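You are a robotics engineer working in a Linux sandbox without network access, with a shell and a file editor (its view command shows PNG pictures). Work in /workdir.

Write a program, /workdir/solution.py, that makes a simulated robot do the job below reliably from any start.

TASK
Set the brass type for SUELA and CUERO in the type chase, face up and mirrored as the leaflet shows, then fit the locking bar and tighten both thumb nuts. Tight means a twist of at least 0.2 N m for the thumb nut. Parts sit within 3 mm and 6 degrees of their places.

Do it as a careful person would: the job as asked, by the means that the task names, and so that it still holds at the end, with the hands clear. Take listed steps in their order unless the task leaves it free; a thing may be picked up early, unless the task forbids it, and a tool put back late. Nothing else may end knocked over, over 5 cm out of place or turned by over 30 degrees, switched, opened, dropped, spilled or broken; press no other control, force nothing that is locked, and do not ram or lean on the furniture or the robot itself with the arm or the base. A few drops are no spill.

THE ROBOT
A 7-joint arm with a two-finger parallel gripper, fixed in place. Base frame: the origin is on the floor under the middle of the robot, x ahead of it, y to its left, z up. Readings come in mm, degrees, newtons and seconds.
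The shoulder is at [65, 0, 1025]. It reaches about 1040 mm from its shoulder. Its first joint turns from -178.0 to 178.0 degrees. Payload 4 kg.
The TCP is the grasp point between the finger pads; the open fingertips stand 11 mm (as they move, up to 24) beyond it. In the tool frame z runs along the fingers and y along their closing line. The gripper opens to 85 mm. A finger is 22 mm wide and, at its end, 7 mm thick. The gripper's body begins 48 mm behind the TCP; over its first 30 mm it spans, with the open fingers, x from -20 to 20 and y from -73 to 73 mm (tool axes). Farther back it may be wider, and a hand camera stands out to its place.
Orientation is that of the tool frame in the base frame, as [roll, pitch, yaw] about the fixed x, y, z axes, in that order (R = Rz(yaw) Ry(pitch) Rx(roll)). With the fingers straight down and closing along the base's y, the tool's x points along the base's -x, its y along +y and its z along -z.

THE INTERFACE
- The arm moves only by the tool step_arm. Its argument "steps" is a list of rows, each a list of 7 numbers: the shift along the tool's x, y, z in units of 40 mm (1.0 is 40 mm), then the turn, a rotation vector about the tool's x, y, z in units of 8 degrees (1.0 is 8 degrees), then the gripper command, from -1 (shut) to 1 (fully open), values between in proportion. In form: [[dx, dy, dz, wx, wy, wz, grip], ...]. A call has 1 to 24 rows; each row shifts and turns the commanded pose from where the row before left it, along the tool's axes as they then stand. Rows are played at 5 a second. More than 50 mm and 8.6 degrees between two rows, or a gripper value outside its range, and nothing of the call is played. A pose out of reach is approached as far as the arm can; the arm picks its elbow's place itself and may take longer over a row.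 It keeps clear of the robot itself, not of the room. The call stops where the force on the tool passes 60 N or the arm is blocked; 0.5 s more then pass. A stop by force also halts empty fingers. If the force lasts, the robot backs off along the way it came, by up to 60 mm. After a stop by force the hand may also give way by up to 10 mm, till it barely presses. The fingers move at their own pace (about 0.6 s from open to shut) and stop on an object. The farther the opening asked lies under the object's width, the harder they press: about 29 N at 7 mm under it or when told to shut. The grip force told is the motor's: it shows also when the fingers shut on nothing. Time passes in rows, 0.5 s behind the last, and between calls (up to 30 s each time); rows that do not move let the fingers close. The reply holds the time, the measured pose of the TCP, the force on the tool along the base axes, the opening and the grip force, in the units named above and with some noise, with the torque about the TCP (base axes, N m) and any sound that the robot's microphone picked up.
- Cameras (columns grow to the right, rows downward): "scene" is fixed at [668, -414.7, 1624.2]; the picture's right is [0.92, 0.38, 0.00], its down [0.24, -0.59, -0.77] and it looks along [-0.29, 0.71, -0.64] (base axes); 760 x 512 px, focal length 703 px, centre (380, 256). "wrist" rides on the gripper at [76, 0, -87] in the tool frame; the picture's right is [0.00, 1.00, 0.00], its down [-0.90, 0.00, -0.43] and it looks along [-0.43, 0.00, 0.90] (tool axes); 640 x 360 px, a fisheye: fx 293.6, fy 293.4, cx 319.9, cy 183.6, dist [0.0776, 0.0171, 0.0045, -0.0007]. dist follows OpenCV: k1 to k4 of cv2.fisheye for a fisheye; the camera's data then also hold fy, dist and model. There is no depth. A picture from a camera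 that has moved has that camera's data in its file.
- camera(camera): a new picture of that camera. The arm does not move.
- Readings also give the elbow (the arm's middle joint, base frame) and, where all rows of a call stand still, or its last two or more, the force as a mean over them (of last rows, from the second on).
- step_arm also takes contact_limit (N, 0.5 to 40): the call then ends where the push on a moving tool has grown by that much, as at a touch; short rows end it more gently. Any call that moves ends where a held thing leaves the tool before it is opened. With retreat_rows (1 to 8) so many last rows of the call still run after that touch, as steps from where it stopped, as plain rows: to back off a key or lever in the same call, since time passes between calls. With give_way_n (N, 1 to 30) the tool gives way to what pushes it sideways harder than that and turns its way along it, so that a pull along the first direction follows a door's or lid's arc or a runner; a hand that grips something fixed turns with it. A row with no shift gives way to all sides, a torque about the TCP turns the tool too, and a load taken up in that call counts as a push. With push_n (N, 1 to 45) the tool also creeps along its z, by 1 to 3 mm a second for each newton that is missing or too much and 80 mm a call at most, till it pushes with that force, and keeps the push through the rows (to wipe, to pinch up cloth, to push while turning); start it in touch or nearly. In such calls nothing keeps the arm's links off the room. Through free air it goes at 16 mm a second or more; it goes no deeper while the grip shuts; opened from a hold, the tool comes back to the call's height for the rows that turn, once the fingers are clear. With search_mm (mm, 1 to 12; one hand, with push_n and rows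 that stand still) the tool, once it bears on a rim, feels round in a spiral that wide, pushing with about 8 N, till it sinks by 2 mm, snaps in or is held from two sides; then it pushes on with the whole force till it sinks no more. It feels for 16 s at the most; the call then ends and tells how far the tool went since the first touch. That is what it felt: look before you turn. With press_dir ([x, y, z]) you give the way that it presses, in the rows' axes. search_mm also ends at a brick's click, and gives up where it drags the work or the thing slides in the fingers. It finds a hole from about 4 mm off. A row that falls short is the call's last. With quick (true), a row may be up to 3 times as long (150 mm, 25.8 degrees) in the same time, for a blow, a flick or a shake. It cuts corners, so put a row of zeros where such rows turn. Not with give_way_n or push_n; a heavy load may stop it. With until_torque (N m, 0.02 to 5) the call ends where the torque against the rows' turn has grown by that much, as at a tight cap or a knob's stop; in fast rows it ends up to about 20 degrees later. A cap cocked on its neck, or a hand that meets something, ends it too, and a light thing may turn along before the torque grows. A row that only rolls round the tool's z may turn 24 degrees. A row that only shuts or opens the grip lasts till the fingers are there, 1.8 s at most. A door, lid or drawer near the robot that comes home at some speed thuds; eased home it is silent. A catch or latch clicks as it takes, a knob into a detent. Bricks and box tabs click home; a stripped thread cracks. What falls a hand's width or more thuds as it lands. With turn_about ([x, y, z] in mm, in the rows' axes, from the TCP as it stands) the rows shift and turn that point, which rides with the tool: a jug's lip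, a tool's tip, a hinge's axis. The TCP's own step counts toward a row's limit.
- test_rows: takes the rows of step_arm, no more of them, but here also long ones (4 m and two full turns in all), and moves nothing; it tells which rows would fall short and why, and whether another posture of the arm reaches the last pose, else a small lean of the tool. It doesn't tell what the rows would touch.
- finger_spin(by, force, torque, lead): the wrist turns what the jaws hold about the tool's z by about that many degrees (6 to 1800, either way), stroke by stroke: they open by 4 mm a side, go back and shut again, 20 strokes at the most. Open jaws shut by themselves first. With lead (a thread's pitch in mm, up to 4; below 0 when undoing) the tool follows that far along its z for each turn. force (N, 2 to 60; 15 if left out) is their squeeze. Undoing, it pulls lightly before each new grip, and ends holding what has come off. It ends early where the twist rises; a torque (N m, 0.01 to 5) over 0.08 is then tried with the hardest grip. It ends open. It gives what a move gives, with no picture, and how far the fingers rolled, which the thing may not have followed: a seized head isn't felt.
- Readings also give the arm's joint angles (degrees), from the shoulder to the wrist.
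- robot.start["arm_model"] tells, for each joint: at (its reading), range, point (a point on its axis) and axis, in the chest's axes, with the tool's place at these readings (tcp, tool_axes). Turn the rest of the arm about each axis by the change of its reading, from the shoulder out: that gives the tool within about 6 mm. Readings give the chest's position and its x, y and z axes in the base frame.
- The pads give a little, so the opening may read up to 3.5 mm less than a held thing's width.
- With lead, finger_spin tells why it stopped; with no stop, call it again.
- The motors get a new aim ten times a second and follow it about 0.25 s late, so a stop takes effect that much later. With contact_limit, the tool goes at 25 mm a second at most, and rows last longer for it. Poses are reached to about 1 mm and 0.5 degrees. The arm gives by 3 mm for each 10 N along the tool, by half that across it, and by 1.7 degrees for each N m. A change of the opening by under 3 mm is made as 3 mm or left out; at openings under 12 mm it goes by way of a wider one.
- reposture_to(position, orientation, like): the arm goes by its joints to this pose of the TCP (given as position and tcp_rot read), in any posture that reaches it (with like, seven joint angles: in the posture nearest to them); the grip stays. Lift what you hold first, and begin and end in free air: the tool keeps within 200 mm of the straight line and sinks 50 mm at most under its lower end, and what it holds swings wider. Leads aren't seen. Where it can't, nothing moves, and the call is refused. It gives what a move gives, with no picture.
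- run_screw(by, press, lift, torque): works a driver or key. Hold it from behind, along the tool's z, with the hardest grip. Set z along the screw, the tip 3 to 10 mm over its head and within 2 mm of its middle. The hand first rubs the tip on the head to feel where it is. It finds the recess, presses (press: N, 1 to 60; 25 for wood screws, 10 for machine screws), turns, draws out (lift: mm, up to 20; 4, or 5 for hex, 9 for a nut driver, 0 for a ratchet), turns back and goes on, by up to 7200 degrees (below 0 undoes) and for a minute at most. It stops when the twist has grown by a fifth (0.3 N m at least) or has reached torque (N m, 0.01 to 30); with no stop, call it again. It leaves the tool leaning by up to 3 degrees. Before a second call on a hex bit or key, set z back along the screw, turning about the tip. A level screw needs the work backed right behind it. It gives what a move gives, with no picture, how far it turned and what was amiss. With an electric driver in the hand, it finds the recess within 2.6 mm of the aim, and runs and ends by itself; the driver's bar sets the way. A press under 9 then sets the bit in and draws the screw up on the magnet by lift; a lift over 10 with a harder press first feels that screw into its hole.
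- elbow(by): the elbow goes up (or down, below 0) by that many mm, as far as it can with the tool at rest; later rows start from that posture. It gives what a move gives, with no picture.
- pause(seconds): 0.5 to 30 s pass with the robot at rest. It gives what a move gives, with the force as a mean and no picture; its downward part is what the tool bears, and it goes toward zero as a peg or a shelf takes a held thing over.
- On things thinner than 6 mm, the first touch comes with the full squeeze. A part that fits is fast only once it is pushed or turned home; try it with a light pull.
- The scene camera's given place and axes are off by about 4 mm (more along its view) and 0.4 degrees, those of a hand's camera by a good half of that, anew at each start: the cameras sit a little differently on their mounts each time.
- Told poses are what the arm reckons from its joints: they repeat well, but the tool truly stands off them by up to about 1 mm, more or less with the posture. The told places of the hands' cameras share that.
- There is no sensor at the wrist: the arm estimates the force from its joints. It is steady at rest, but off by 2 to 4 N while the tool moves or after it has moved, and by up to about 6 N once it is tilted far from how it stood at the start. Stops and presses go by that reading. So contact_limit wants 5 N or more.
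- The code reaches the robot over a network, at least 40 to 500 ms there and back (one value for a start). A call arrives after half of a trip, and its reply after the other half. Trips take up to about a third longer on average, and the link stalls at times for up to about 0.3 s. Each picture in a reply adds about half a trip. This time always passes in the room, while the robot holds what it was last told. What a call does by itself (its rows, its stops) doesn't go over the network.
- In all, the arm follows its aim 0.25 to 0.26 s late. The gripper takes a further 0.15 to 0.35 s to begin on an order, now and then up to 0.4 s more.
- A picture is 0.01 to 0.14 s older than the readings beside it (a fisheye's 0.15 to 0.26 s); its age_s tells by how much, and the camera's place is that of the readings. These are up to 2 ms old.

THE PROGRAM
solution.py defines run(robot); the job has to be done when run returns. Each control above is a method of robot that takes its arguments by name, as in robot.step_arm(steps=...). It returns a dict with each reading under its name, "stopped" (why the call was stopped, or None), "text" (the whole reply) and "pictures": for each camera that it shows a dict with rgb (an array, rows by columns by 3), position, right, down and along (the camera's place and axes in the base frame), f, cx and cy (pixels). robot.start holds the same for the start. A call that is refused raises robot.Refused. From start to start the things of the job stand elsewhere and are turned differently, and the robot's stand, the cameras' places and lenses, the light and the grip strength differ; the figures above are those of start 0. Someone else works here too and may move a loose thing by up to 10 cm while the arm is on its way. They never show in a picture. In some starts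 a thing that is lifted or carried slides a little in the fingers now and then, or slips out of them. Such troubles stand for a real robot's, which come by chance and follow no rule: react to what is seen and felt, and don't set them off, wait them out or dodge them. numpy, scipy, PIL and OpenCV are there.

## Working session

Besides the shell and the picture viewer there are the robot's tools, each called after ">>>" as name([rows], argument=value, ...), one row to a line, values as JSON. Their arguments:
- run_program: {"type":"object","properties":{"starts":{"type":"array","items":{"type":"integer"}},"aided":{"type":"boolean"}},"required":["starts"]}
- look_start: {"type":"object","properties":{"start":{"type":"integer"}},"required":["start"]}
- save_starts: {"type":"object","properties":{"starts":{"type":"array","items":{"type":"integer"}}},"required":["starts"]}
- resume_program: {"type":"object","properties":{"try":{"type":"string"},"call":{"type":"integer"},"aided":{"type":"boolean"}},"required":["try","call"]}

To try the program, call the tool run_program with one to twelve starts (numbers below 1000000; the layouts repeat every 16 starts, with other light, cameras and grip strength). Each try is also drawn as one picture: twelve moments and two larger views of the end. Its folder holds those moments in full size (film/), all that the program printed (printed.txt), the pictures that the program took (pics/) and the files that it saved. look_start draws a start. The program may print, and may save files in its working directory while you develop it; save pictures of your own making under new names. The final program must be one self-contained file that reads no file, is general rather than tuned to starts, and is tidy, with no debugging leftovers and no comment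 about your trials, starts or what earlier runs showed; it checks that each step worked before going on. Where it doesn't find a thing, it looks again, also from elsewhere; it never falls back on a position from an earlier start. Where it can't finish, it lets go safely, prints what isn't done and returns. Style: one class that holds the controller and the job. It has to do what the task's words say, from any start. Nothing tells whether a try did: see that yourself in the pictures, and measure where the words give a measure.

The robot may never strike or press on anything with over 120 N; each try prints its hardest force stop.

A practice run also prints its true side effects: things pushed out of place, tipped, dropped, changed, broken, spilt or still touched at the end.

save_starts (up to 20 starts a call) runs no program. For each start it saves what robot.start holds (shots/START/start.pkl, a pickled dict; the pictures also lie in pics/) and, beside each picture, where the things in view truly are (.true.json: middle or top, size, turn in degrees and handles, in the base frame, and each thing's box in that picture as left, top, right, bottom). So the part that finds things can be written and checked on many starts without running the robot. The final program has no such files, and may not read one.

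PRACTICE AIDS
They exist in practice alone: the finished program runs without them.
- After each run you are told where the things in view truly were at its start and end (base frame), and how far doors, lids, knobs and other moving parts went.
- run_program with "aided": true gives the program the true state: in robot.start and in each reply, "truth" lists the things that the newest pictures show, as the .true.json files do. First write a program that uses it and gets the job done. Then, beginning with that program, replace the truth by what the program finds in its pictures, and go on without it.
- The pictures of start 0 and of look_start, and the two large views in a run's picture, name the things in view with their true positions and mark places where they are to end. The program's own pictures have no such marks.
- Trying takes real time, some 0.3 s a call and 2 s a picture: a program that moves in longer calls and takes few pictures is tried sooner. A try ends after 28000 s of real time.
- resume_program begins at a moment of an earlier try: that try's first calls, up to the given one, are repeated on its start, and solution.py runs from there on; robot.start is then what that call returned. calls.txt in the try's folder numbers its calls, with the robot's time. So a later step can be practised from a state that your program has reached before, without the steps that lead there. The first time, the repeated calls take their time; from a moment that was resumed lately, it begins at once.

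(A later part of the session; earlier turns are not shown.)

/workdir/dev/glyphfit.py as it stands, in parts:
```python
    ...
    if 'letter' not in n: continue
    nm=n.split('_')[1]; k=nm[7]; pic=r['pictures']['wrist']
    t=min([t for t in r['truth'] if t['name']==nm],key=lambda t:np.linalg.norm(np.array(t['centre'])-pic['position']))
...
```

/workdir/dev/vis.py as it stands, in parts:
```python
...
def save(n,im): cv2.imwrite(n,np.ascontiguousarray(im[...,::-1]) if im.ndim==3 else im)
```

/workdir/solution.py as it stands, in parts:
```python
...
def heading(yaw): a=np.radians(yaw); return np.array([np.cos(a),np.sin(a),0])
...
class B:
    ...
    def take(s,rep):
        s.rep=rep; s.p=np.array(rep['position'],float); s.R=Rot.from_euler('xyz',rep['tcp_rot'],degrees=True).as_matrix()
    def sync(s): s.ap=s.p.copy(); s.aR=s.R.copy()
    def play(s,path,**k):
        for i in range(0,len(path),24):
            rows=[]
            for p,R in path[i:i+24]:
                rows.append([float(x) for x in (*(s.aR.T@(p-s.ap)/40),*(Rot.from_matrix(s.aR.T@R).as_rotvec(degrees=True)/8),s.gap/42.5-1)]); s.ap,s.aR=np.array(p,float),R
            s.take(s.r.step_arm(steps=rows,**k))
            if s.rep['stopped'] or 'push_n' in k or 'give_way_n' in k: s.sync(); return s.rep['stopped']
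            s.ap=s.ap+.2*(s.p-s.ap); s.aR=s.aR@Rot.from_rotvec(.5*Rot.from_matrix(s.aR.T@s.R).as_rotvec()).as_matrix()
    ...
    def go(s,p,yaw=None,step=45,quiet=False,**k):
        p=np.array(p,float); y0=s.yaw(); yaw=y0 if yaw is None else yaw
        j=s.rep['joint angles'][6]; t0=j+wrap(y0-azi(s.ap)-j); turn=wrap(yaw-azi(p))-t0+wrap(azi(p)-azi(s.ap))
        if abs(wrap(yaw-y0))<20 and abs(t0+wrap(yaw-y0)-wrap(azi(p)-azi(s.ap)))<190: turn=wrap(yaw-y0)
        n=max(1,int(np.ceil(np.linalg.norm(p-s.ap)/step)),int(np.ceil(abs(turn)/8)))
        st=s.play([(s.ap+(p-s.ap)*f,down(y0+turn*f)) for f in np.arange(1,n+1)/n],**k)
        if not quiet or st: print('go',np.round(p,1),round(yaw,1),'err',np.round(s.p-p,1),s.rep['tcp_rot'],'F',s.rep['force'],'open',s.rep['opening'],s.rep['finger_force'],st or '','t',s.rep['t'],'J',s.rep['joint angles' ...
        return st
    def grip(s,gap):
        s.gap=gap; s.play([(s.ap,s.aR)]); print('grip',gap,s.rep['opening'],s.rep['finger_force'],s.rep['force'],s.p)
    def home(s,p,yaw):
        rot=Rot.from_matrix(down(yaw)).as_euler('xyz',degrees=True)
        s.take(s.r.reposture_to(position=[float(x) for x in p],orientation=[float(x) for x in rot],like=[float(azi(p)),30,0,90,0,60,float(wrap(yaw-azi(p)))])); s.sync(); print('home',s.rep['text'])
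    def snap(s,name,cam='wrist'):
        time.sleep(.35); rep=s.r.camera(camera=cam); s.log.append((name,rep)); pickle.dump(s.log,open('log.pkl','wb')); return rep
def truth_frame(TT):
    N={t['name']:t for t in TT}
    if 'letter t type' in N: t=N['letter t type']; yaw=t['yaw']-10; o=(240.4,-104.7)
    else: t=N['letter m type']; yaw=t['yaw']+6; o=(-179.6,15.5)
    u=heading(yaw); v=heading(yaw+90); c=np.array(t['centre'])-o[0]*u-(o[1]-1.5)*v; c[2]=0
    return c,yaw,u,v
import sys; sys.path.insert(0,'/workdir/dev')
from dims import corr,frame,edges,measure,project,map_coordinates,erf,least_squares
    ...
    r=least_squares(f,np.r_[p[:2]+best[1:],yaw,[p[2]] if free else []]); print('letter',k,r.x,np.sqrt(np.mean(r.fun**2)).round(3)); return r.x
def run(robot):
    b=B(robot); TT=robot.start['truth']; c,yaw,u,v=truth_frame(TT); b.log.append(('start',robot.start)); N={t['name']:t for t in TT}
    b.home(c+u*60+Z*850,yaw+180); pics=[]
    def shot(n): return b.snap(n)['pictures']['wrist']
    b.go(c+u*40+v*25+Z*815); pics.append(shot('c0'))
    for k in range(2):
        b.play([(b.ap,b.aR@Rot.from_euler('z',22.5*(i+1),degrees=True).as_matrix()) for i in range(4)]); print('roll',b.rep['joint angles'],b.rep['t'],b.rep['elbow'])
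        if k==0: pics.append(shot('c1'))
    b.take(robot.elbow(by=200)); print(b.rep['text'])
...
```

```bash
cd /workdir; grep -v -E '^(chest|wrist_t|elbow:|finger_f|tcp_rot|opening|joints allow)' runs/007_start7/printed.txt | cut -c1-190
```

```text
home t: 2.4
position: [436.1, 435.9, 850.1]
force: [-0.4, 2.1, 0.1]
joint angles: [50.9, 46.2, 3.2, 73.6, -2.5, 60.5, 87.4]
go [439.1 467.5 815. ] 134.9 err [0.  0.5 0.3] [179.8, -0.4, 135.0] F [0.8, 2.6, 0.1] open 85.2 0.1  t 3.5 J [52.0, 51.7, 2.6, 69.0, -2.8, 59.1, 86.0]
roll [78.3, 65.1, 65.6, 70.5, -57.9, 77.8, 28.1] 6.1 [147.1, 374.0, 1195.9]
roll [81.1, 71.2, 78.4, 71.0, -68.6, 85.4, -57.8] 9.0 [132.0, 394.1, 1155.0]
t: 11.9
position: [438.8, 467.1, 815.2]
force: [0.9, 1.5, -1.0]
joint angles: [60.4, 52.4, 19.8, 69.8, -18.0, 60.5, -84.0]
out of reach, approached as far as the arm can: row 1
go [347.1 488.7 815. ] -45.0 err [-0.3 -0.3  0.8] [-179.6, 0.0, -45.0] F [0.4, 1.2, -0.1] open 85.2 0.0  t 13.2 J [70.4, 48.2, 20.0, 79.1, -18.0, 55.4, -91.4]
go [435.5 435.7 815. ] -45.0 err [-0.2  0.5 -0.5] [179.8, 0.1, -44.9] F [1.1, 2.4, -0.4] open 85.2 0.2  t 15.2 J [59.2, 49.6, 19.3, 76.0, -17.5, 57.5, -81.7]
grip 0 0.0 17.6 [0.1, 2.4, -0.5] [435.3 435.8 814.2]
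go [435.5 435.7 790. ] -44.9 err [-0.2  0.3 -0.5] [179.9, 0.1, -44.9] F [-1.6, -0.2, 0.2] open 0.0 17.1  t 17.8 J [59.0, 51.6, 18.7, 77.1, -18.1, 54.3, -81.1]
go [435.5 435.7 775. ] -44.9 err [0.1 0.4 8.3] [179.9, 0.1, -44.9] F [0.8, 0.9, 1.9] open 0.0 17.1 stopped in row 8: the force on the tool changed by as much as was asked; the commanded pose
t: 20.0
position: [435.6, 436.1, 783.3]
force: [0.8, 0.9, 1.9]
joint angles: [58.9, 52.1, 18.5, 77.3, -18.3, 53.6, -81.0]
stopped in row 8: the force on the tool changed by as much as was asked; the commanded pose now lies on the row's line, as far along as the tool got
go [435.5 435.7 830. ] -44.9 err [-0.2 -0.5 -0.7] [179.9, 0.1, -44.9] F [0.6, 0.3, -0.4] open 0.0 17.3  t 21.1 J [59.3, 48.3, 19.5, 75.7, -17.0, 58.9, -82.0]
go [379.  364.9 830. ] -44.9 err [-0.7 -0.4 -0.5] [-179.7, -0.2, -44.9] F [0.3, 1.6, 0.0] open 0.0 17.4  t 22.4 J [61.4, 38.4, 19.5, 97.1, -16.1, 47.0, -79.7]
go [379.  364.9 772. ] -44.9 err [ 0.2 -0.  -1.1] [180.0, -0.3, -44.9] F [0.5, 1.5, 0.2] open 0.0 17.1  t 23.5 J [59.9, 44.5, 17.2, 98.7, -18.5, 39.6, -77.9]
go [379.  364.9 757. ] -44.9 err [ 0.  -0.1  7.1] [179.9, 0.2, -44.9] F [-0.1, 0.9, 2.0] open 0.0 16.8 stopped in row 9: the force on the tool changed by as much as was asked; the commanded 
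top 759.3 table 740.1
go [379.  364.8 830. ] -44.9 err [-0.8 -0.7  0.3] [-179.9, -0.2, -45.0] F [0.9, 1.2, 0.0] open 0.0 16.8  t 27.0 J [61.3, 38.4, 19.5, 96.9, -16.0, 47.4, -79.9]
grip 30 30.0 0.0 [0.9, 0.8, -0.2] [378.3 364.3 830.3]
chase [393.02 478.28 759.3  -44.92   2.95  -0.8    1.24  -0.2    0.42  -0.25]
go [369.1 256.1 830. ] 94.0 err [-0.8  0.   0. ] [-179.9, -0.4, 94.1] F [0.0, 1.8, 0.1] open 30.0 0.1  t 32.9 J [24.4, 31.9, -20.7, 112.3, 16.8, 38.5, 38.6]
go [369.1 256.1 805. ] 94.1 err [ 0.3 -0.5 -0.4] [179.9, 0.3, 93.9] F [0.2, 0.0, 0.3] open 30.0 0.0  t 33.8 J [26.5, 34.9, -18.5, 113.2, 19.0, 35.0, 36.3]
letter s [367.29 286.48 -88.  ] 0.223
go [367.1 291.5 795. ] 92.0 err [-0.2  0.3 -0.1] [179.9, 0.3, 91.9] F [-0.1, 1.6, -0.1] open 30.0 0.0  t 35.4 J [31.8, 37.7, -17.2, 109.3, 18.5, 35.8, 31.2]
go [367.1 291.5 776.1] 92.0 err [-0.7 -0.3 -0.5] [-179.7, -0.1, 91.9] F [1.5, 0.9, 1.2] open 30.0 0.1  t 36.9 J [31.9, 40.0, -16.5, 110.1, 19.2, 32.8, 30.9]
grip 0 19.9 21.7 [1.4, 2.0, 1.9] [366.8 291.  776. ]
tcp-letter [-4.55  0.38 12.89]
go [367.1 291.5 840. ] 91.9 err [-0.  -0.2  0.2] [-179.9, -0.2, 92.0] F [0.5, 0.5, -0.5] open 19.9 22.0  t 39.9 J [29.0, 32.8, -20.3, 107.3, 15.8, 42.6, 33.9]
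go [425.6 472.7 840. ] 135.1 err [-0.6 -0.1 -0.4] [179.9, 0.3, 135.0] F [0.1, 0.2, -1.1] open 19.9 21.0  t 42.1 J [38.6, 53.2, -29.3, 68.0, 26.0, 65.0, 66.2]
go [425.6 472.7 799.2] 135.0 err [-0.7  0.  -0.2] [-180.0, -0.1, 135.0] F [-0.3, 1.9, 0.1] open 19.9 21.6  t 43.8 J [38.7, 56.1, -28.4, 69.9, 26.9, 60.3, 65.5]
chase [392.63 479.02 758.91 -44.96]
letter s [429.91 466.76 -44.72 788.83] 0.645
rel [-7.75 -0.66 10.16]
go [423.7 475.8 797.2] 134.8 err [-0.2 -0.4  0.4] [-180.0, -0.1, 135.0] F [0.3, 1.3, -0.7] open 19.9 22.2  t 45.5 J [39.0, 56.4, -28.3, 69.6, 27.0, 60.3, 65.2]
go [423.7 475.8 785.2] 134.9 err [-0.2 -0.3  9.6] [-180.0, -0.1, 135.0] F [0.3, 0.9, -0.5] open 19.9 21.6 stopped in row 6: the force on the tool changed by as much as was asked; the command
floor 758.9 under top 0.39999999999997726
grip 28 28.3 0.3 [0.3, 0.6, -0.6] [423.4 475.5 794.9]
go [423.5 475.5 830. ] 135.0 err [-0.3  0.2  0.3] [179.9, -0.1, 135.0] F [0.9, 1.1, -1.7] open 28.3 0.1  t 51.5 J [38.8, 54.0, -29.2, 68.2, 25.9, 64.0, 66.0]
go [471.2 427.5 815. ] 135.0 err [0.  0.1 0.6] [179.9, -0.1, 135.0] F [-1.1, 2.4, -0.5] open 28.1 0.0  t 52.5 J [32.1, 54.5, -29.1, 70.4, 26.7, 61.5, 71.6]
letter s [430.63 470.44 -39.51 805.96] 0.775
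in chase [32.17 21.   46.66]
go [471.2 427.5 830. ] 135.0 err [-0.4 -0.2  0.3] [179.9, 0.1, 135.0] F [-0.2, 0.3, -2.1] open 28.1 0.1  t 54.2 J [32.1, 53.3, -29.4, 69.7, 26.3, 63.2, 71.8]
go [329.8 258.4 830. ] 134.0 err [-0.1  1.5  0.2] [-179.8, 0.1, 134.0] F [-0.3, 0.0, -0.3] open 28.1 0.0  t 56.7 J [21.1, 31.9, -31.5, 116.5, 26.3, 38.7, 64.3]
go [329.8 258.4 805. ] 134.0 err [ 0.5 -0.3  0.3] [-179.9, 0.1, 133.9] F [-0.8, 2.5, 1.7] open 28.1 0.1  t 58.3 J [22.9, 34.6, -28.8, 118.0, 29.1, 34.5, 62.0]
letter u [309.84 280.93 -46.14] 0.239
go [307.1 283.8 795. ] 133.9 err [-0.2  0.7  0.9] [-179.8, 0.2, 134.0] F [-0.6, 0.9, 0.3] open 28.1 0.2  t 59.9 J [29.5, 35.9, -27.3, 117.8, 29.7, 33.2, 56.2]
go [307.1 283.8 776.1] 133.9 err [-0.4 -0.2  0. ] [179.7, -0.2, 133.9] F [-0.3, 1.5, 0.9] open 28.1 0.0  t 61.4 J [30.9, 38.0, -24.9, 119.2, 32.0, 29.0, 54.3]
grip 0 19.9 21.6 [-1.2, 1.9, 0.7] [307.1 284.6 776.6]
tcp-letter [-4.59 -0.64 13.48]
go [307.1 283.8 840. ] 133.9 err [-0.5  0.7  0.4] [-179.9, 0.0, 133.9] F [2.0, 0.5, -2.2] open 19.9 21.6  t 65.2 J [25.4, 30.9, -32.4, 115.6, 25.1, 40.5, 60.3]
go [414.3 483.9 840. ] 135.1 err [-0.   0.2 -0.7] [-180.0, 0.1, 135.0] F [-1.1, 0.9, -0.8] open 19.9 21.8  t 67.7 J [40.0, 53.7, -29.7, 67.2, 26.1, 65.5, 64.8]
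go [414.3 483.9 799.8] 135.0 err [0.8 0.  0.4] [179.9, 0.0, 134.9] F [-0.5, 3.1, -1.1] open 19.9 22.0  t 69.6 J [40.2, 56.4, -28.7, 69.1, 27.3, 60.8, 63.9]
chase [392.7  478.92 759.05 -45.07]
letter u [423.92 477.54 -42.97 778.25] 0.554
rel [-10.73   1.72  21.96]
go [408.  488.  797.8] 132.9 err [ 0.3 -0.6 -0.8] [180.0, 0.1, 132.9] F [-0.8, 1.1, 0.2] open 19.9 22.2  t 71.4 J [41.1, 56.5, -28.1, 69.4, 26.9, 60.4, 61.3]
go [408.  488.  785.8] 132.9 err [0.9 0.4 2. ] [179.9, 0.1, 133.0] F [0.3, 2.3, 1.7] open 19.9 22.4 stopped in row 10: the force on the tool changed by as much as was asked; the commanded po
floor 751.3 under top 8.0
grip 28 28.3 0.2 [-0.3, 1.0, -1.3] [407.  487.9 788. ]
go [408.5 488.3 830. ] 133.0 err [-0.7 -0.4 -0.2] [179.9, 0.1, 132.9] F [0.4, 0.6, -0.7] open 28.3 0.1  t 78.0 J [41.0, 54.1, -28.9, 68.0, 25.9, 64.0, 62.1]
go [459.3 439.3 815. ] 133.0 err [-0.7  0.1 -0.1] [-180.0, -0.4, 133.0] F [0.9, 2.9, 0.3] open 28.3 0.1  t 79.1 J [33.6, 54.6, -29.1, 70.3, 26.4, 61.5, 68.2]
letter u [417.06 480.75 -45.54 772.14] 0.287
in chase [15.28 18.72 12.83]
go [459.2 439.3 830. ] 133.0 err [-0.2 -0.4 -0.4] [-179.6, 0.0, 133.0] F [1.0, 0.4, -1.2] open 28.1 0.0  t 80.7 J [33.8, 53.7, -29.3, 69.0, 25.9, 64.0, 68.6]
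go [230.7 343.9 830. ] 42.0 err [-0.5  0.1 -0.2] [-179.8, -0.2, 41.7] F [0.1, 3.4, -0.7] open 28.3 0.1  t 83.8 J [58.8, 28.6, -6.2, 116.0, 5.0, 35.4, -26.6]
go [230.7 343.9 805. ] 41.9 err [-0.4 -0.5 -0.7] [179.6, 0.0, 41.9] F [0.4, 1.5, 0.6] open 28.3 0.1  t 84.8 J [60.0, 31.9, -5.2, 117.0, 6.0, 31.4, -27.6]
letter l [ 253.72  364.41 -138.36] 0.194
go [258.2 368.4 795. ] 41.6 err [ 0.1 -0.4 -1. ] [-179.9, 0.3, 41.9] F [0.1, -0.2, -0.8] open 28.3 0.1  t 86.4 J [57.4, 36.1, -5.7, 110.6, 5.7, 33.8, -24.9]
go [258.2 368.4 776.1] 41.8 err [ 0.2  0.1 -0.4] [-179.9, 0.1, 41.9] F [1.0, 0.8, 0.5] open 28.1 0.0  t 87.9 J [57.8, 38.3, -5.2, 111.3, 6.1, 30.7, -25.3]
grip 0 19.9 21.7 [0.9, 0.9, 0.8] [258.4 368.4 775.8]
tcp-letter [-6.13 -0.13 12.71]
go [258.2 368.4 840. ] 41.9 err [0.2 0.3 0.1] [-179.9, 0.1, 41.9] F [-0.6, 0.2, -2.3] open 19.9 21.9  t 90.9 J [56.7, 30.8, -6.6, 108.5, 4.9, 41.0, -24.3]
go [401.7 496.5 840. ] 135.1 err [ 0.3  0.3 -0.4] [179.9, 0.2, 134.6] F [-0.5, -0.5, 0.3] open 19.9 21.3  t 94.2 J [41.9, 53.9, -29.6, 66.4, 26.1, 65.8, 62.9]
go [401.7 496.5 799. ] 134.8 err [ 0.3 -0.1  0.9] [179.8, 0.2, 135.1] F [-0.6, 1.7, 2.5] open 19.9 21.6  t 95.9 J [42.1, 56.7, -28.6, 68.4, 27.4, 61.1, 62.4]
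chase [393.05 478.48 759.04 -44.91]
letter l [409.91 489.85 -45.27 782.61] 0.378
rel [-10.17   0.88  17.33]
go [398.1 499.  797. ] 135.3 err [-0.1 -0.8 -0.3] [179.9, 0.2, 135.1] F [0.9, 0.0, 1.0] open 19.9 21.6  t 97.5 J [42.6, 56.9, -28.4, 68.7, 27.5, 60.8, 61.9]
go [398.1 499.  785. ] 135.2 err [-0.1 -0.1  2.8] [180.0, -0.2, 135.1] F [-0.7, 0.3, 4.5] open 19.9 21.8  t 100.2 J [42.4, 57.8, -28.4, 68.7, 27.5, 60.0, 62.0]
floor 752.1 under top 7.199999999999932
grip 28 28.1 0.1 [-0.2, 1.1, 1.1] [398.1 498.9 787.8]
go [398.1 499.  830. ] 135.1 err [ 0.4  0.4 -0.6] [179.8, 0.2, 135.1] F [-0.4, 0.3, -0.7] open 28.1 0.0  t 104.3 J [42.4, 54.6, -29.2, 66.9, 26.4, 64.6, 62.8]
go [448.4 450.1 815. ] 135.1 err [0.3 1.  0.1] [-179.8, -0.1, 135.2] F [-1.8, 1.0, 0.3] open 28.1 0.1  t 106.2 J [35.2, 55.0, -29.4, 69.4, 26.9, 62.3, 68.8]
letter l [402.95 495.3  -44.55 769.09] 0.361
in chase [-4.98 19.06  9.79]
go [448.5 450.3 830. ] 135.2 err [ 0.4 -0.5 -1.2] [-179.8, -0.1, 135.2] F [-0.4, 1.4, -0.5] open 28.1 0.0  t 108.5 J [35.0, 54.0, -29.8, 68.8, 26.4, 63.9, 69.2]
```

```bash
cd /workdir; python3 - <<'E'
import sys; sys.path.insert(0,'/workdir/dev')
from vis import *
D=dict(pickle.load(open('runs/007_start7/log.pkl','rb')))
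im=lambda n:D[n]['pictures']['wrist']['rgb']
up=lambda I,f: cv2.resize(np.ascontiguousarray(I),None,fx=f,fy=f,interpolation=cv2.INTER_CUBIC)
top=np.hstack([im('heldl'),im('setl')])
cr=lambda n:im(n)[170:277,280:360]
mid=np.hstack([up(cr(n),4) for n in('helds','heldu','heldl','inl')])
bl=np.hstack([np.repeat(up(np.clip(cr(n)[...,k].astype(float)*2.5,0,255).astype(np.uint8),4)[...,None],3,2) for n,k in(('helds',2),('helds',1),('heldl',2),('heldl',1))])
save('dev/v.png',np.vstack([top,mid,bl]))
E
```

```text
(no output)
```

View /workdir/dev/v.png

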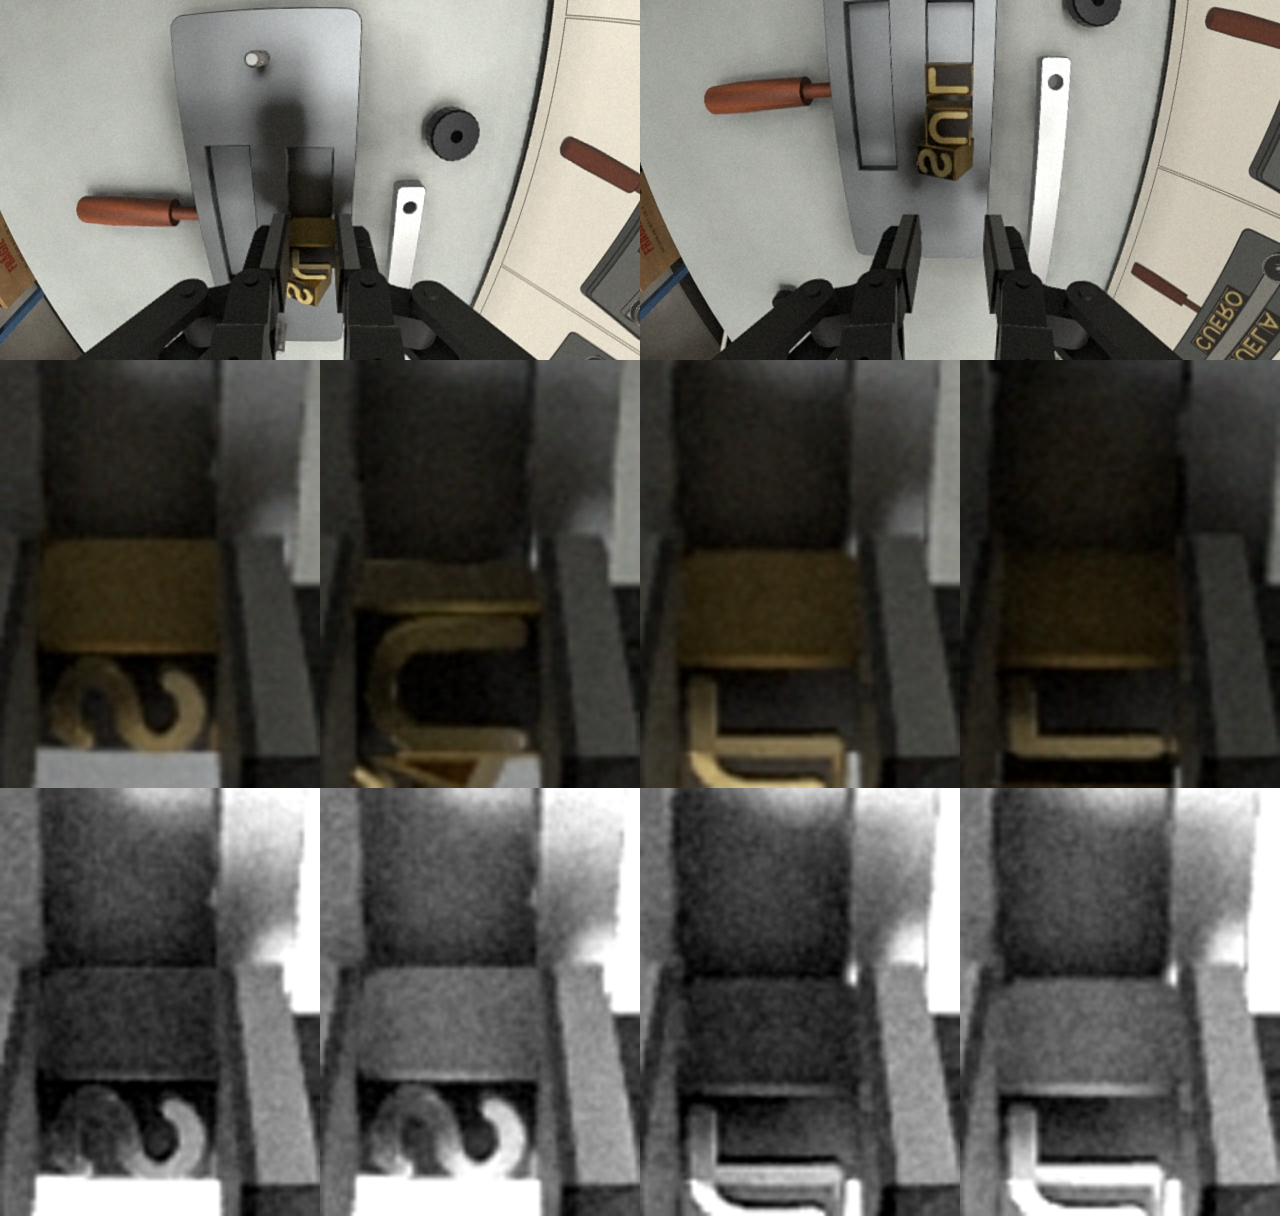

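```bash
cd /workdir; python3 - <<'E'
s=open('solution.py').read()
s=s[:s.index('def run(robot)')]
open('dev/exp_head.py','w').write(s)
E
cat dev/exp_head.py > solution.py; cat >> solution.py <<'E'
def run(robot):
    b=B(robot); TT=robot.start['truth']; c,yaw,u,v=truth_frame(TT); b.log.append(('start',robot.start)); N={t['name']:t for t in TT}
    def shot(n): return b.snap(n)['pictures']['wrist']
    def show(): print('   >>',b.rep['position'],b.rep['force'],b.rep['wrist_torque'],b.rep['opening'],'t',b.rep['t'],{k:v for k,v in b.rep.items() if k not in ('position','force','wrist_torque','opening','t','text','pictures','truth','tcp_rot','finger_force','elbow','chest position','chest axes')},b.rep['text'].split('chest axes')[1].split('\n')[1:])
    c=np.array([392.9,478.5,0]); top=759.2; table=740.1
    t=N['locking bar']; p=np.array(t['centre'])*[1,1,0]; y=t['yaw']; b.gap=26
    b.home(p+Z*850,y); b.go(p+Z*800); shot('bar look')
    # off centre
    g=p-heading(y)*56; b.go(g+Z*790); b.go(g+Z*(table+2+24),step=5,contact_limit=8); b.grip(0); shot('off0'); b.go(g+Z*800,step=8); b.take(robot.pause(seconds=2)); show(); shot('off1')
    b.go(g+Z*(table+24),step=2,contact_limit=5); b.grip(26); b.go(g+Z*800)
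    b.go(p+Z*790); b.go(p+Z*(table+3.5+24),step=5,contact_limit=8); b.grip(0); shot('mid0'); gz=b.p[2]-table; b.go(p+Z*830,step=10); b.take(robot.pause(seconds=1)); show(); shot('mid1')
    b.go(c+Z*830,yaw+180,step=25); b.go(c+Z*(785+gz),step=10); shot('mid2')
    b.go(c+Z*(top+12+gz),step=1.5,contact_limit=5); show()
    if b.rep['stopped']:
        b.play([(b.ap,b.aR)]*3,push_n=8,search_mm=3); show()
    shot('mid3'); b.grip(24); show(); b.go(c+Z*830); shot('bar set')
    for k,t in enumerate([t for t in TT if 'nut' in t['name']]):
        p=np.array(t['centre'])*[1,1,0]; b.gap=38; y=yaw+180 if k==0 else yaw
        b.go(b.ap*[1,1,0]+Z*840); b.go(p-heading(y)*50+Z*830,y); b.go(p-heading(y)*50+Z*805); shot(f'nut{k} look'); b.go(p+Z*795); b.go(p+Z*(table+4+24),step=5,contact_limit=8); b.grip(0); gz=b.p[2]-table; shot(f'nut{k} 0')
        b.go(p+Z*835,step=12); s=c+u*80*(1 if k==0 else -1); b.go(s+Z*835,step=30); b.go(s+Z*(785+gz),step=8); shot(f'nut{k} 1')
        b.go(s+Z*(772+gz),step=1,contact_limit=5); show()
        if k==1: b.play([(b.ap,b.aR)]*3,push_n=8,search_mm=3); show()
        shot(f'nut{k} 2')
        for i in range(5):
            b.take(robot.finger_spin(by=1800 if i else 360,lead=1.0,torque=0.3)); b.sync(); show(); b.gap=b.rep['opening']; shot(f'nut{k} s{i}')
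            if 'twist' in b.rep['text'] and 'no stop' not in b.rep['text']: break
        b.gap=40; b.grip(40); b.go(b.ap*[1,1,0]+Z*840,step=10)
    b.go(c-v*40+Z*840,yaw+90); shot('end')
E
```

```text
(no output)
```

>>> run_program(starts=[7], aided=true)

```text
start 7: the program ran to its end; ended at 563 s after 79 calls; force stops 0; side effects: none; picture: runs/008_start7/film.png
truly, at the start (base frame, mm): letter s type middle [367.0, 286.0, 752.0], turned -86.0 degrees; letter u type middle [309.0, 280.0, 752.0], turned -46.0 degrees; letter e type middle [537.0, 264.0, 752.0], turned 121.0 degrees; letter l type middle [253.0, 364.0, 752.0], turned -138.0 degrees; letter a type middle [477.0, 320.0, 752.0], turned -59.0 degrees; letter c type middle [246.0, 588.0, 752.0], turned -151.0 degrees; letter u type middle [653.0, 377.0, 752.0], turned -145.0 degrees; letter e type middle [198.0, 495.0, 752.0], turned -143.0 degrees; letter r type middle [644.0, 310.0, 752.0], turned 39.0 degrees; letter o type middle [181.0, 405.0, 752.0], turned -82.0 degrees; locking bar middle [500.0, 478.0, 744.0], turned 138.0 degrees; thumb nut middle [422.0, 573.0, 747.0], turned 138.0 degrees; thumb nut middle [427.0, 278.0, 747.0], turned -83.0 degrees; type chase middle [362.0, 447.0, 760.0], turned -45.0 degrees; letter m type middle [276.0, 615.0, 752.0], turned -51.0 degrees; letter t type middle [488.0, 233.0, 752.0], turned -35.0 degrees
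truly, at the end (base frame, mm): letter s type middle [367.0, 286.0, 752.0], turned -86.0 degrees; letter u type middle [309.0, 280.0, 752.0], turned -46.0 degrees; letter e type middle [537.0, 264.0, 752.0], turned 121.0 degrees; letter l type middle [253.0, 364.0, 752.0], turned -138.0 degrees; letter a type middle [477.0, 320.0, 752.0], turned -59.0 degrees; letter c type middle [246.0, 588.0, 752.0], turned -151.0 degrees; letter u type middle [653.0, 377.0, 752.0], turned -145.0 degrees; letter e type middle [198.0, 495.0, 752.0], turned -143.0 degrees; letter r type middle [644.0, 310.0, 752.0], turned 39.0 degrees; letter o type middle [181.0, 405.0, 752.0], turned -82.0 degrees; locking bar middle [393.0, 478.0, 763.0], turned 135.0 degrees; thumb nut middle [449.0, 421.0, 775.0], turned 129.0 degrees; thumb nut middle [335.0, 534.0, 775.0], turned -100.0 degrees; type chase middle [363.0, 447.0, 760.0], turned -45.0 degrees; letter m type middle [276.0, 615.0, 752.0], turned -51.0 degrees; letter t type middle [488.0, 233.0, 752.0], turned -35.0 degrees
ol changed by as much as was asked; the commanded pose now lies on the row's line, as far along as the tool got"} ["stopped in row 8: the force on the tool changed by as much as was asked; the commanded pose now lies on the row's line, as far along as the tool got"]
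   >> [335.4, 533.3, 801.0] [0.2, 2.2, 0.5] [-0.3, -0.13, 0.33] 25.2 t 316.9 {'stopped': 'stopped in row 3: it sank and bears again, or is held from two sides; the commanded pose is now the measured one', 'mean force': [-0.49, 0.58, 6.96], 'joint angles': [69.8, 53.1, 14.5, 70.1, -13.4, 58.4, -98.6], "joints allow a turn about the tool's z of": [100.0, -320.0], 'the tool went since the first touch': [-2.3, -1.8, -7.7], 'stopped in row 3': 'it sank and bears again, or is held from two sides; the commanded pose is now the measured one'} ['stopped in row 3: it sank and bears again, or is held from two sides; the commanded pose is now the measured one']
   >> [335.3, 533.7, 800.4] [0.2, 0.3, 1.4] [-0.01, 0.03, -0.03] 38.4 t 349.0 {'stopped': None, 'mean force': [0.1, 0.42, 1.24], 'joint angles': [69.6, 53.2, 14.3, 69.9, -13.4, 58.6, -98.5], 'fingers rolled': 360.0, 'strokes': 3} ['fingers rolled: 360.0', 'strokes: 3']
   >> [335.5, 533.4, 798.7] [0.3, 0.2, -0.3] [-0.18, 0.06, 0.0] 38.4 t 409.8 {'stopped': None, 'mean force': [0.45, 0.05, -0.41], 'joint angles': [77.9, 55.9, 32.6, 70.4, -30.7, 62.5, -168.1], 'fingers rolled': 800.0, 'strokes': 5} ['fingers rolled: 800.0', 'strokes: 5']
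   >> [335.9, 533.1, 797.9] [0.3, 0.7, -0.2] [0.07, 0.04, -0.01] 38.4 t 482.5 {'stopped': None, 'mean force': [0.48, 0.81, -0.22], 'joint angles': [77.5, 55.9, 32.3, 70.3, -31.0, 62.6, -168.5], 'fingers rolled': 900.0, 'strokes': 6} ['fingers rolled: 900.0', 'strokes: 6']
   >> [336.1, 533.9, 797.9] [-0.1, 0.6, -0.1] [-0.01, -0.06, -0.05] 39.1 t 555.4 {'stopped': 'the twist at the wrist rose to the torque asked for', 'mean force': [-0.26, 0.42, 0.14], 'joint angles': [71.1, 53.7, 18.3, 70.1, -18.1, 58.9, -116.0], 'fingers rolled': 641.0, 'strokes': 6} ['fingers rolled: 641.0', 'strokes: 6', 'stopped: the twist at the wrist rose to the torque asked for']
grip 40 39.1 0.0 [-0.2, 0.4, 0.1] [336.  533.9 798. ]
go [336.1 533.9 840. ] -65.6 err [-0.2  0.1  0.6] [-179.9, -0.1, -65.7] F [0.5, 0.3, -0.9] open 39.1 0.1  t 558.6 J [72.0, 50.7, 19.6, 68.1, -16.7, 63.9, -117.5]
go [364.6 450.2 840. ] 45.0 err [-0.2  0.1 -0.3] [-179.8, 0.0, 44.9] F [0.8, 1.7, 0.2] open 38.9 0.0  t 562.2 J [50.6, 43.7, -9.0, 82.2, 7.4, 54.7, -16.5]
```

```bash
cd /workdir; grep -E '>>|grip' runs/008_start7/printed.txt | sed -e "s/'joint angles': \[[^]]*\], //" -e 's/"joints allow a turn about the tool.s z of"/roll/' | cut -c1-520; python3 - <<'E'
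import sys; sys.path.insert(0,'/workdir/dev')
from vis import *
L=pickle.load(open('runs/008_start7/log.pkl','rb')); D=dict(L)
print([(n,[(t['name'][:7],t['centre'],t['yaw'],t['tilt']) for t in r['truth'] if 'bar' in t['name'] or 'nut' in t['name'] and 'nut' in n]) for n,r in L if n in('off1','mid1','mid3','bar set','end') or ' s' in n])
im=lambda n:D[n]['pictures']['wrist']['rgb']
save('dev/v.png',np.vstack([np.hstack([im(n)[:,160:480] for n in r]) for r in (['off1','mid1','mid2','bar set'],['nut0 look','nut0 0','nut0 1','nut0 2'],['nut0 s0','nut1 1','nut1 s1','end'])]))
E
```

```text
grip 0 16.1 22.1 [0.8, 2.6, 1.1] [541.5 440.2 766.1]
   >> [541.1, 440.4, 800.0] [1.1, 1.7, -4.1] [-0.37, -0.07, -0.07] 16.1 t 14.3 {'stopped': None, 'mean force': [1.03, 1.77, -4.0], 'joint angles': [46.2, 60.0, 9.7, 53.8, -8.8, 66.9, 100.1]} []
grip 26 25.7 0.0 [-0.5, 1.4, -0.4] [541.3 440.7 781.3]
grip 0 16.1 21.8 [0.8, 0.5, 0.0] [500.1 478.1 767.7]
   >> [500.3, 477.5, 829.8] [1.0, 1.2, -2.9] [-0.13, 0.0, -0.28] 16.1 t 28.9 {'stopped': None, 'mean force': [1.02, 1.19, -2.94], 'joint angles': [50.3, 57.6, 8.0, 53.2, -7.2, 69.6, 94.4]} []
   >> [392.7, 478.6, 798.5] [0.8, 1.6, -1.6] [-0.38, 0.04, 0.15] 16.1 t 36.0 {'stopped': None, roll: [290.0, -130.0]} []
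grip 24 23.5 0.1 [0.9, 2.4, 0.8] [392.8 478.6 798.4]
   >> [392.8, 478.6, 798.4] [0.9, 2.4, 0.8] [-0.48, 0.11, 0.14] 23.5 t 38.4 {'stopped': None, 'mean force': [0.88, 1.91, 0.06], roll: [290.0, -130.0]} []
grip 0 25.9 22.1 [-0.8, 1.5, 0.4] [422.9 572.9 767.7]
   >> [449.3, 421.3, 802.3] [-0.2, 1.3, 1.4] [-0.39, -0.09, 0.18] 25.9 t 58.4 {'stopped': "stopped in row 12: the force on the tool changed by as much as was asked; the commanded pose now lies on the row's line, as far along as the tool got", roll: [300.0, -120.0], 'stopped in row 12': "the force on the tool changed by as much as was asked; the commanded pose now lies on the row's line, as far along as the tool got"} ["stopped in row 12: the force on the tool changed by as much as was asked; the commanded pose now 
   >> [450.0, 421.0, 801.1] [1.0, -0.4, 0.6] [-0.04, 0.05, 0.0] 39.1 t 81.5 {'stopped': None, 'mean force': [1.04, -0.14, 0.41], 'fingers rolled': 360.0, 'strokes': 3} ['fingers rolled: 360.0', 'strokes: 3']
   >> [449.9, 421.0, 800.1] [1.0, 0.4, -0.2] [-0.06, 0.07, -0.07] 38.9 t 143.8 {'stopped': None, 'mean force': [0.96, 0.24, -0.04], 'fingers rolled': 820.0, 'strokes': 6} ['fingers rolled: 820.0', 'strokes: 6']
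   >> [449.6, 421.0, 798.8] [0.5, 0.4, -0.8] [-0.19, -0.06, 0.13] 39.6 t 216.2 {'stopped': None, 'mean force': [0.54, 0.5, -0.78], 'fingers rolled': 900.0, 'strokes': 6} ['fingers rolled: 900.0', 'strokes: 6']
   >> [450.1, 420.8, 798.3] [0.9, 1.1, -0.3] [-0.17, 0.22, -0.03] 39.1 t 289.6 {'stopped': 'the twist at the wrist rose to the torque asked for', 'mean force': [0.77, 1.16, -0.36], 'fingers rolled': 567.0, 'strokes': 7} ['fingers rolled: 567.0', 'strokes: 7', 'stopped: the twist at the wrist rose to the torque asked for']
grip 40 39.1 0.1 [0.8, 1.1, -0.4] [450.1 420.8 798.3]
grip 0 25.7 21.7 [-0.5, 1.1, 2.4] [427.4 277.4 767.7]
   >> [337.6, 535.1, 808.9] [-0.3, 1.0, 1.2] [-0.04, -0.13, 0.08] 25.7 t 311.2 {'stopped': "stopped in row 8: the force on the tool changed by as much as was asked; the commanded pose now lies on the row's line, as far along as the tool got", roll: [100.0, -320.0], 'stopped in row 8': "the force on the tool changed by as much as was asked; the commanded pose now lies on the row's line, as far along as the tool got"} ["stopped in row 8: the force on the tool changed by as much as was asked; the commanded pose now li
   >> [335.4, 533.3, 801.0] [0.2, 2.2, 0.5] [-0.3, -0.13, 0.33] 25.2 t 316.9 {'stopped': 'stopped in row 3: it sank and bears again, or is held from two sides; the commanded pose is now the measured one', 'mean force': [-0.49, 0.58, 6.96], roll: [100.0, -320.0], 'the tool went since the first touch': [-2.3, -1.8, -7.7], 'stopped in row 3': 'it sank and bears again, or is held from two sides; the commanded pose is now the measured one'} ['stopped in row 3: it sank and bears again, or is held from two sides; the comm
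   >> [335.3, 533.7, 800.4] [0.2, 0.3, 1.4] [-0.01, 0.03, -0.03] 38.4 t 349.0 {'stopped': None, 'mean force': [0.1, 0.42, 1.24], 'fingers rolled': 360.0, 'strokes': 3} ['fingers rolled: 360.0', 'strokes: 3']
   >> [335.5, 533.4, 798.7] [0.3, 0.2, -0.3] [-0.18, 0.06, 0.0] 38.4 t 409.8 {'stopped': None, 'mean force': [0.45, 0.05, -0.41], 'fingers rolled': 800.0, 'strokes': 5} ['fingers rolled: 800.0', 'strokes: 5']
   >> [335.9, 533.1, 797.9] [0.3, 0.7, -0.2] [0.07, 0.04, -0.01] 38.4 t 482.5 {'stopped': None, 'mean force': [0.48, 0.81, -0.22], 'fingers rolled': 900.0, 'strokes': 6} ['fingers rolled: 900.0', 'strokes: 6']
   >> [336.1, 533.9, 797.9] [-0.1, 0.6, -0.1] [-0.01, -0.06, -0.05] 39.1 t 555.4 {'stopped': 'the twist at the wrist rose to the torque asked for', 'mean force': [-0.26, 0.42, 0.14], 'fingers rolled': 641.0, 'strokes': 6} ['fingers rolled: 641.0', 'strokes: 6', 'stopped: the twist at the wrist rose to the torque asked for']
grip 40 39.1 0.0 [-0.2, 0.4, 0.1] [336.  533.9 798. ]
[('off1', [('locking', [500.0, 477.0, 778.0], 138.0, 0)]), ('mid1', [('locking', [501.0, 477.0, 807.0], 138.0, 0)]), ('mid3', [('locking', [393.0, 478.0, 775.0], 135.0, 0)]), ('bar set', [('locking', [393.0, 478.0, 764.0], 135.0, 0)]), ('nut0 s0', [('locking', [393.0, 478.0, 763.0], 135.0, 0), ('thumb n', [449.0, 421.0, 780.0], 139.0, 0), ('thumb n', [427.0, 278.0, 747.0], -83.0, 0)]), ('nut0 s1', [('locking', [393.0, 478.0, 763.0], 135.0, 0), ('thumb n', [449.0, 421.0, 778.0], 42.0, 0), ('thumb n', [427.0, 278.0, 747.0], -83.0, 0)]), ('nut0 s2', [('locking', [393.0, 478.0, 763.0], 135.0, 0), ('thumb n', [449.0, 421.0, 776.0], -130.0, 0), ('thumb n', [427.0, 278.0, 747.0], -83.0, 0)]), ('nut0 s3', [('locking', [393.0, 478.0, 763.0], 135.0, 0), ('thumb n', [449.0, 421.0, 775.0], 128.0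, 0), ('thumb n', [427.0, 278.0, 747.0], -83.0, 0)]), ('nut1 s0', [('locking', [393.0, 478.0, 763.0], 136.0, 0), ('thumb n', [449.0, 421.0, 775.0], 129.0, 0), ('thumb n', [335.0, 533.0, 780.0], -89.0, 0)]), ('nut1 s1', [('locking', [393.0, 478.0, 763.0], 135.0, 0), ('thumb n', [449.0, 421.0, 775.0], 129.0, 0), ('thumb n', [335.0, 534.0, 778.0], -170.0, 0)]), ('nut1 s2', [('locking', [393.0, 478.0, 763.0], 135.0, 0), ('thumb n', [449.0, 421.0, 775.0], 129.0, 0), ('thumb n', [335.0, 533.0, 776.0], 9.0, 0)]), ('nut1 s3', [('locking', [393.0, 478.0, 763.0], 135.0, 0), ('thumb n', [449.0, 421.0, 775.0], 129.0, 0), ('thumb n', [335.0, 534.0, 775.0], -100.0, 0)]), ('end', [('locking', [393.0, 478.0, 763.0], 135.0, 0)])]
```

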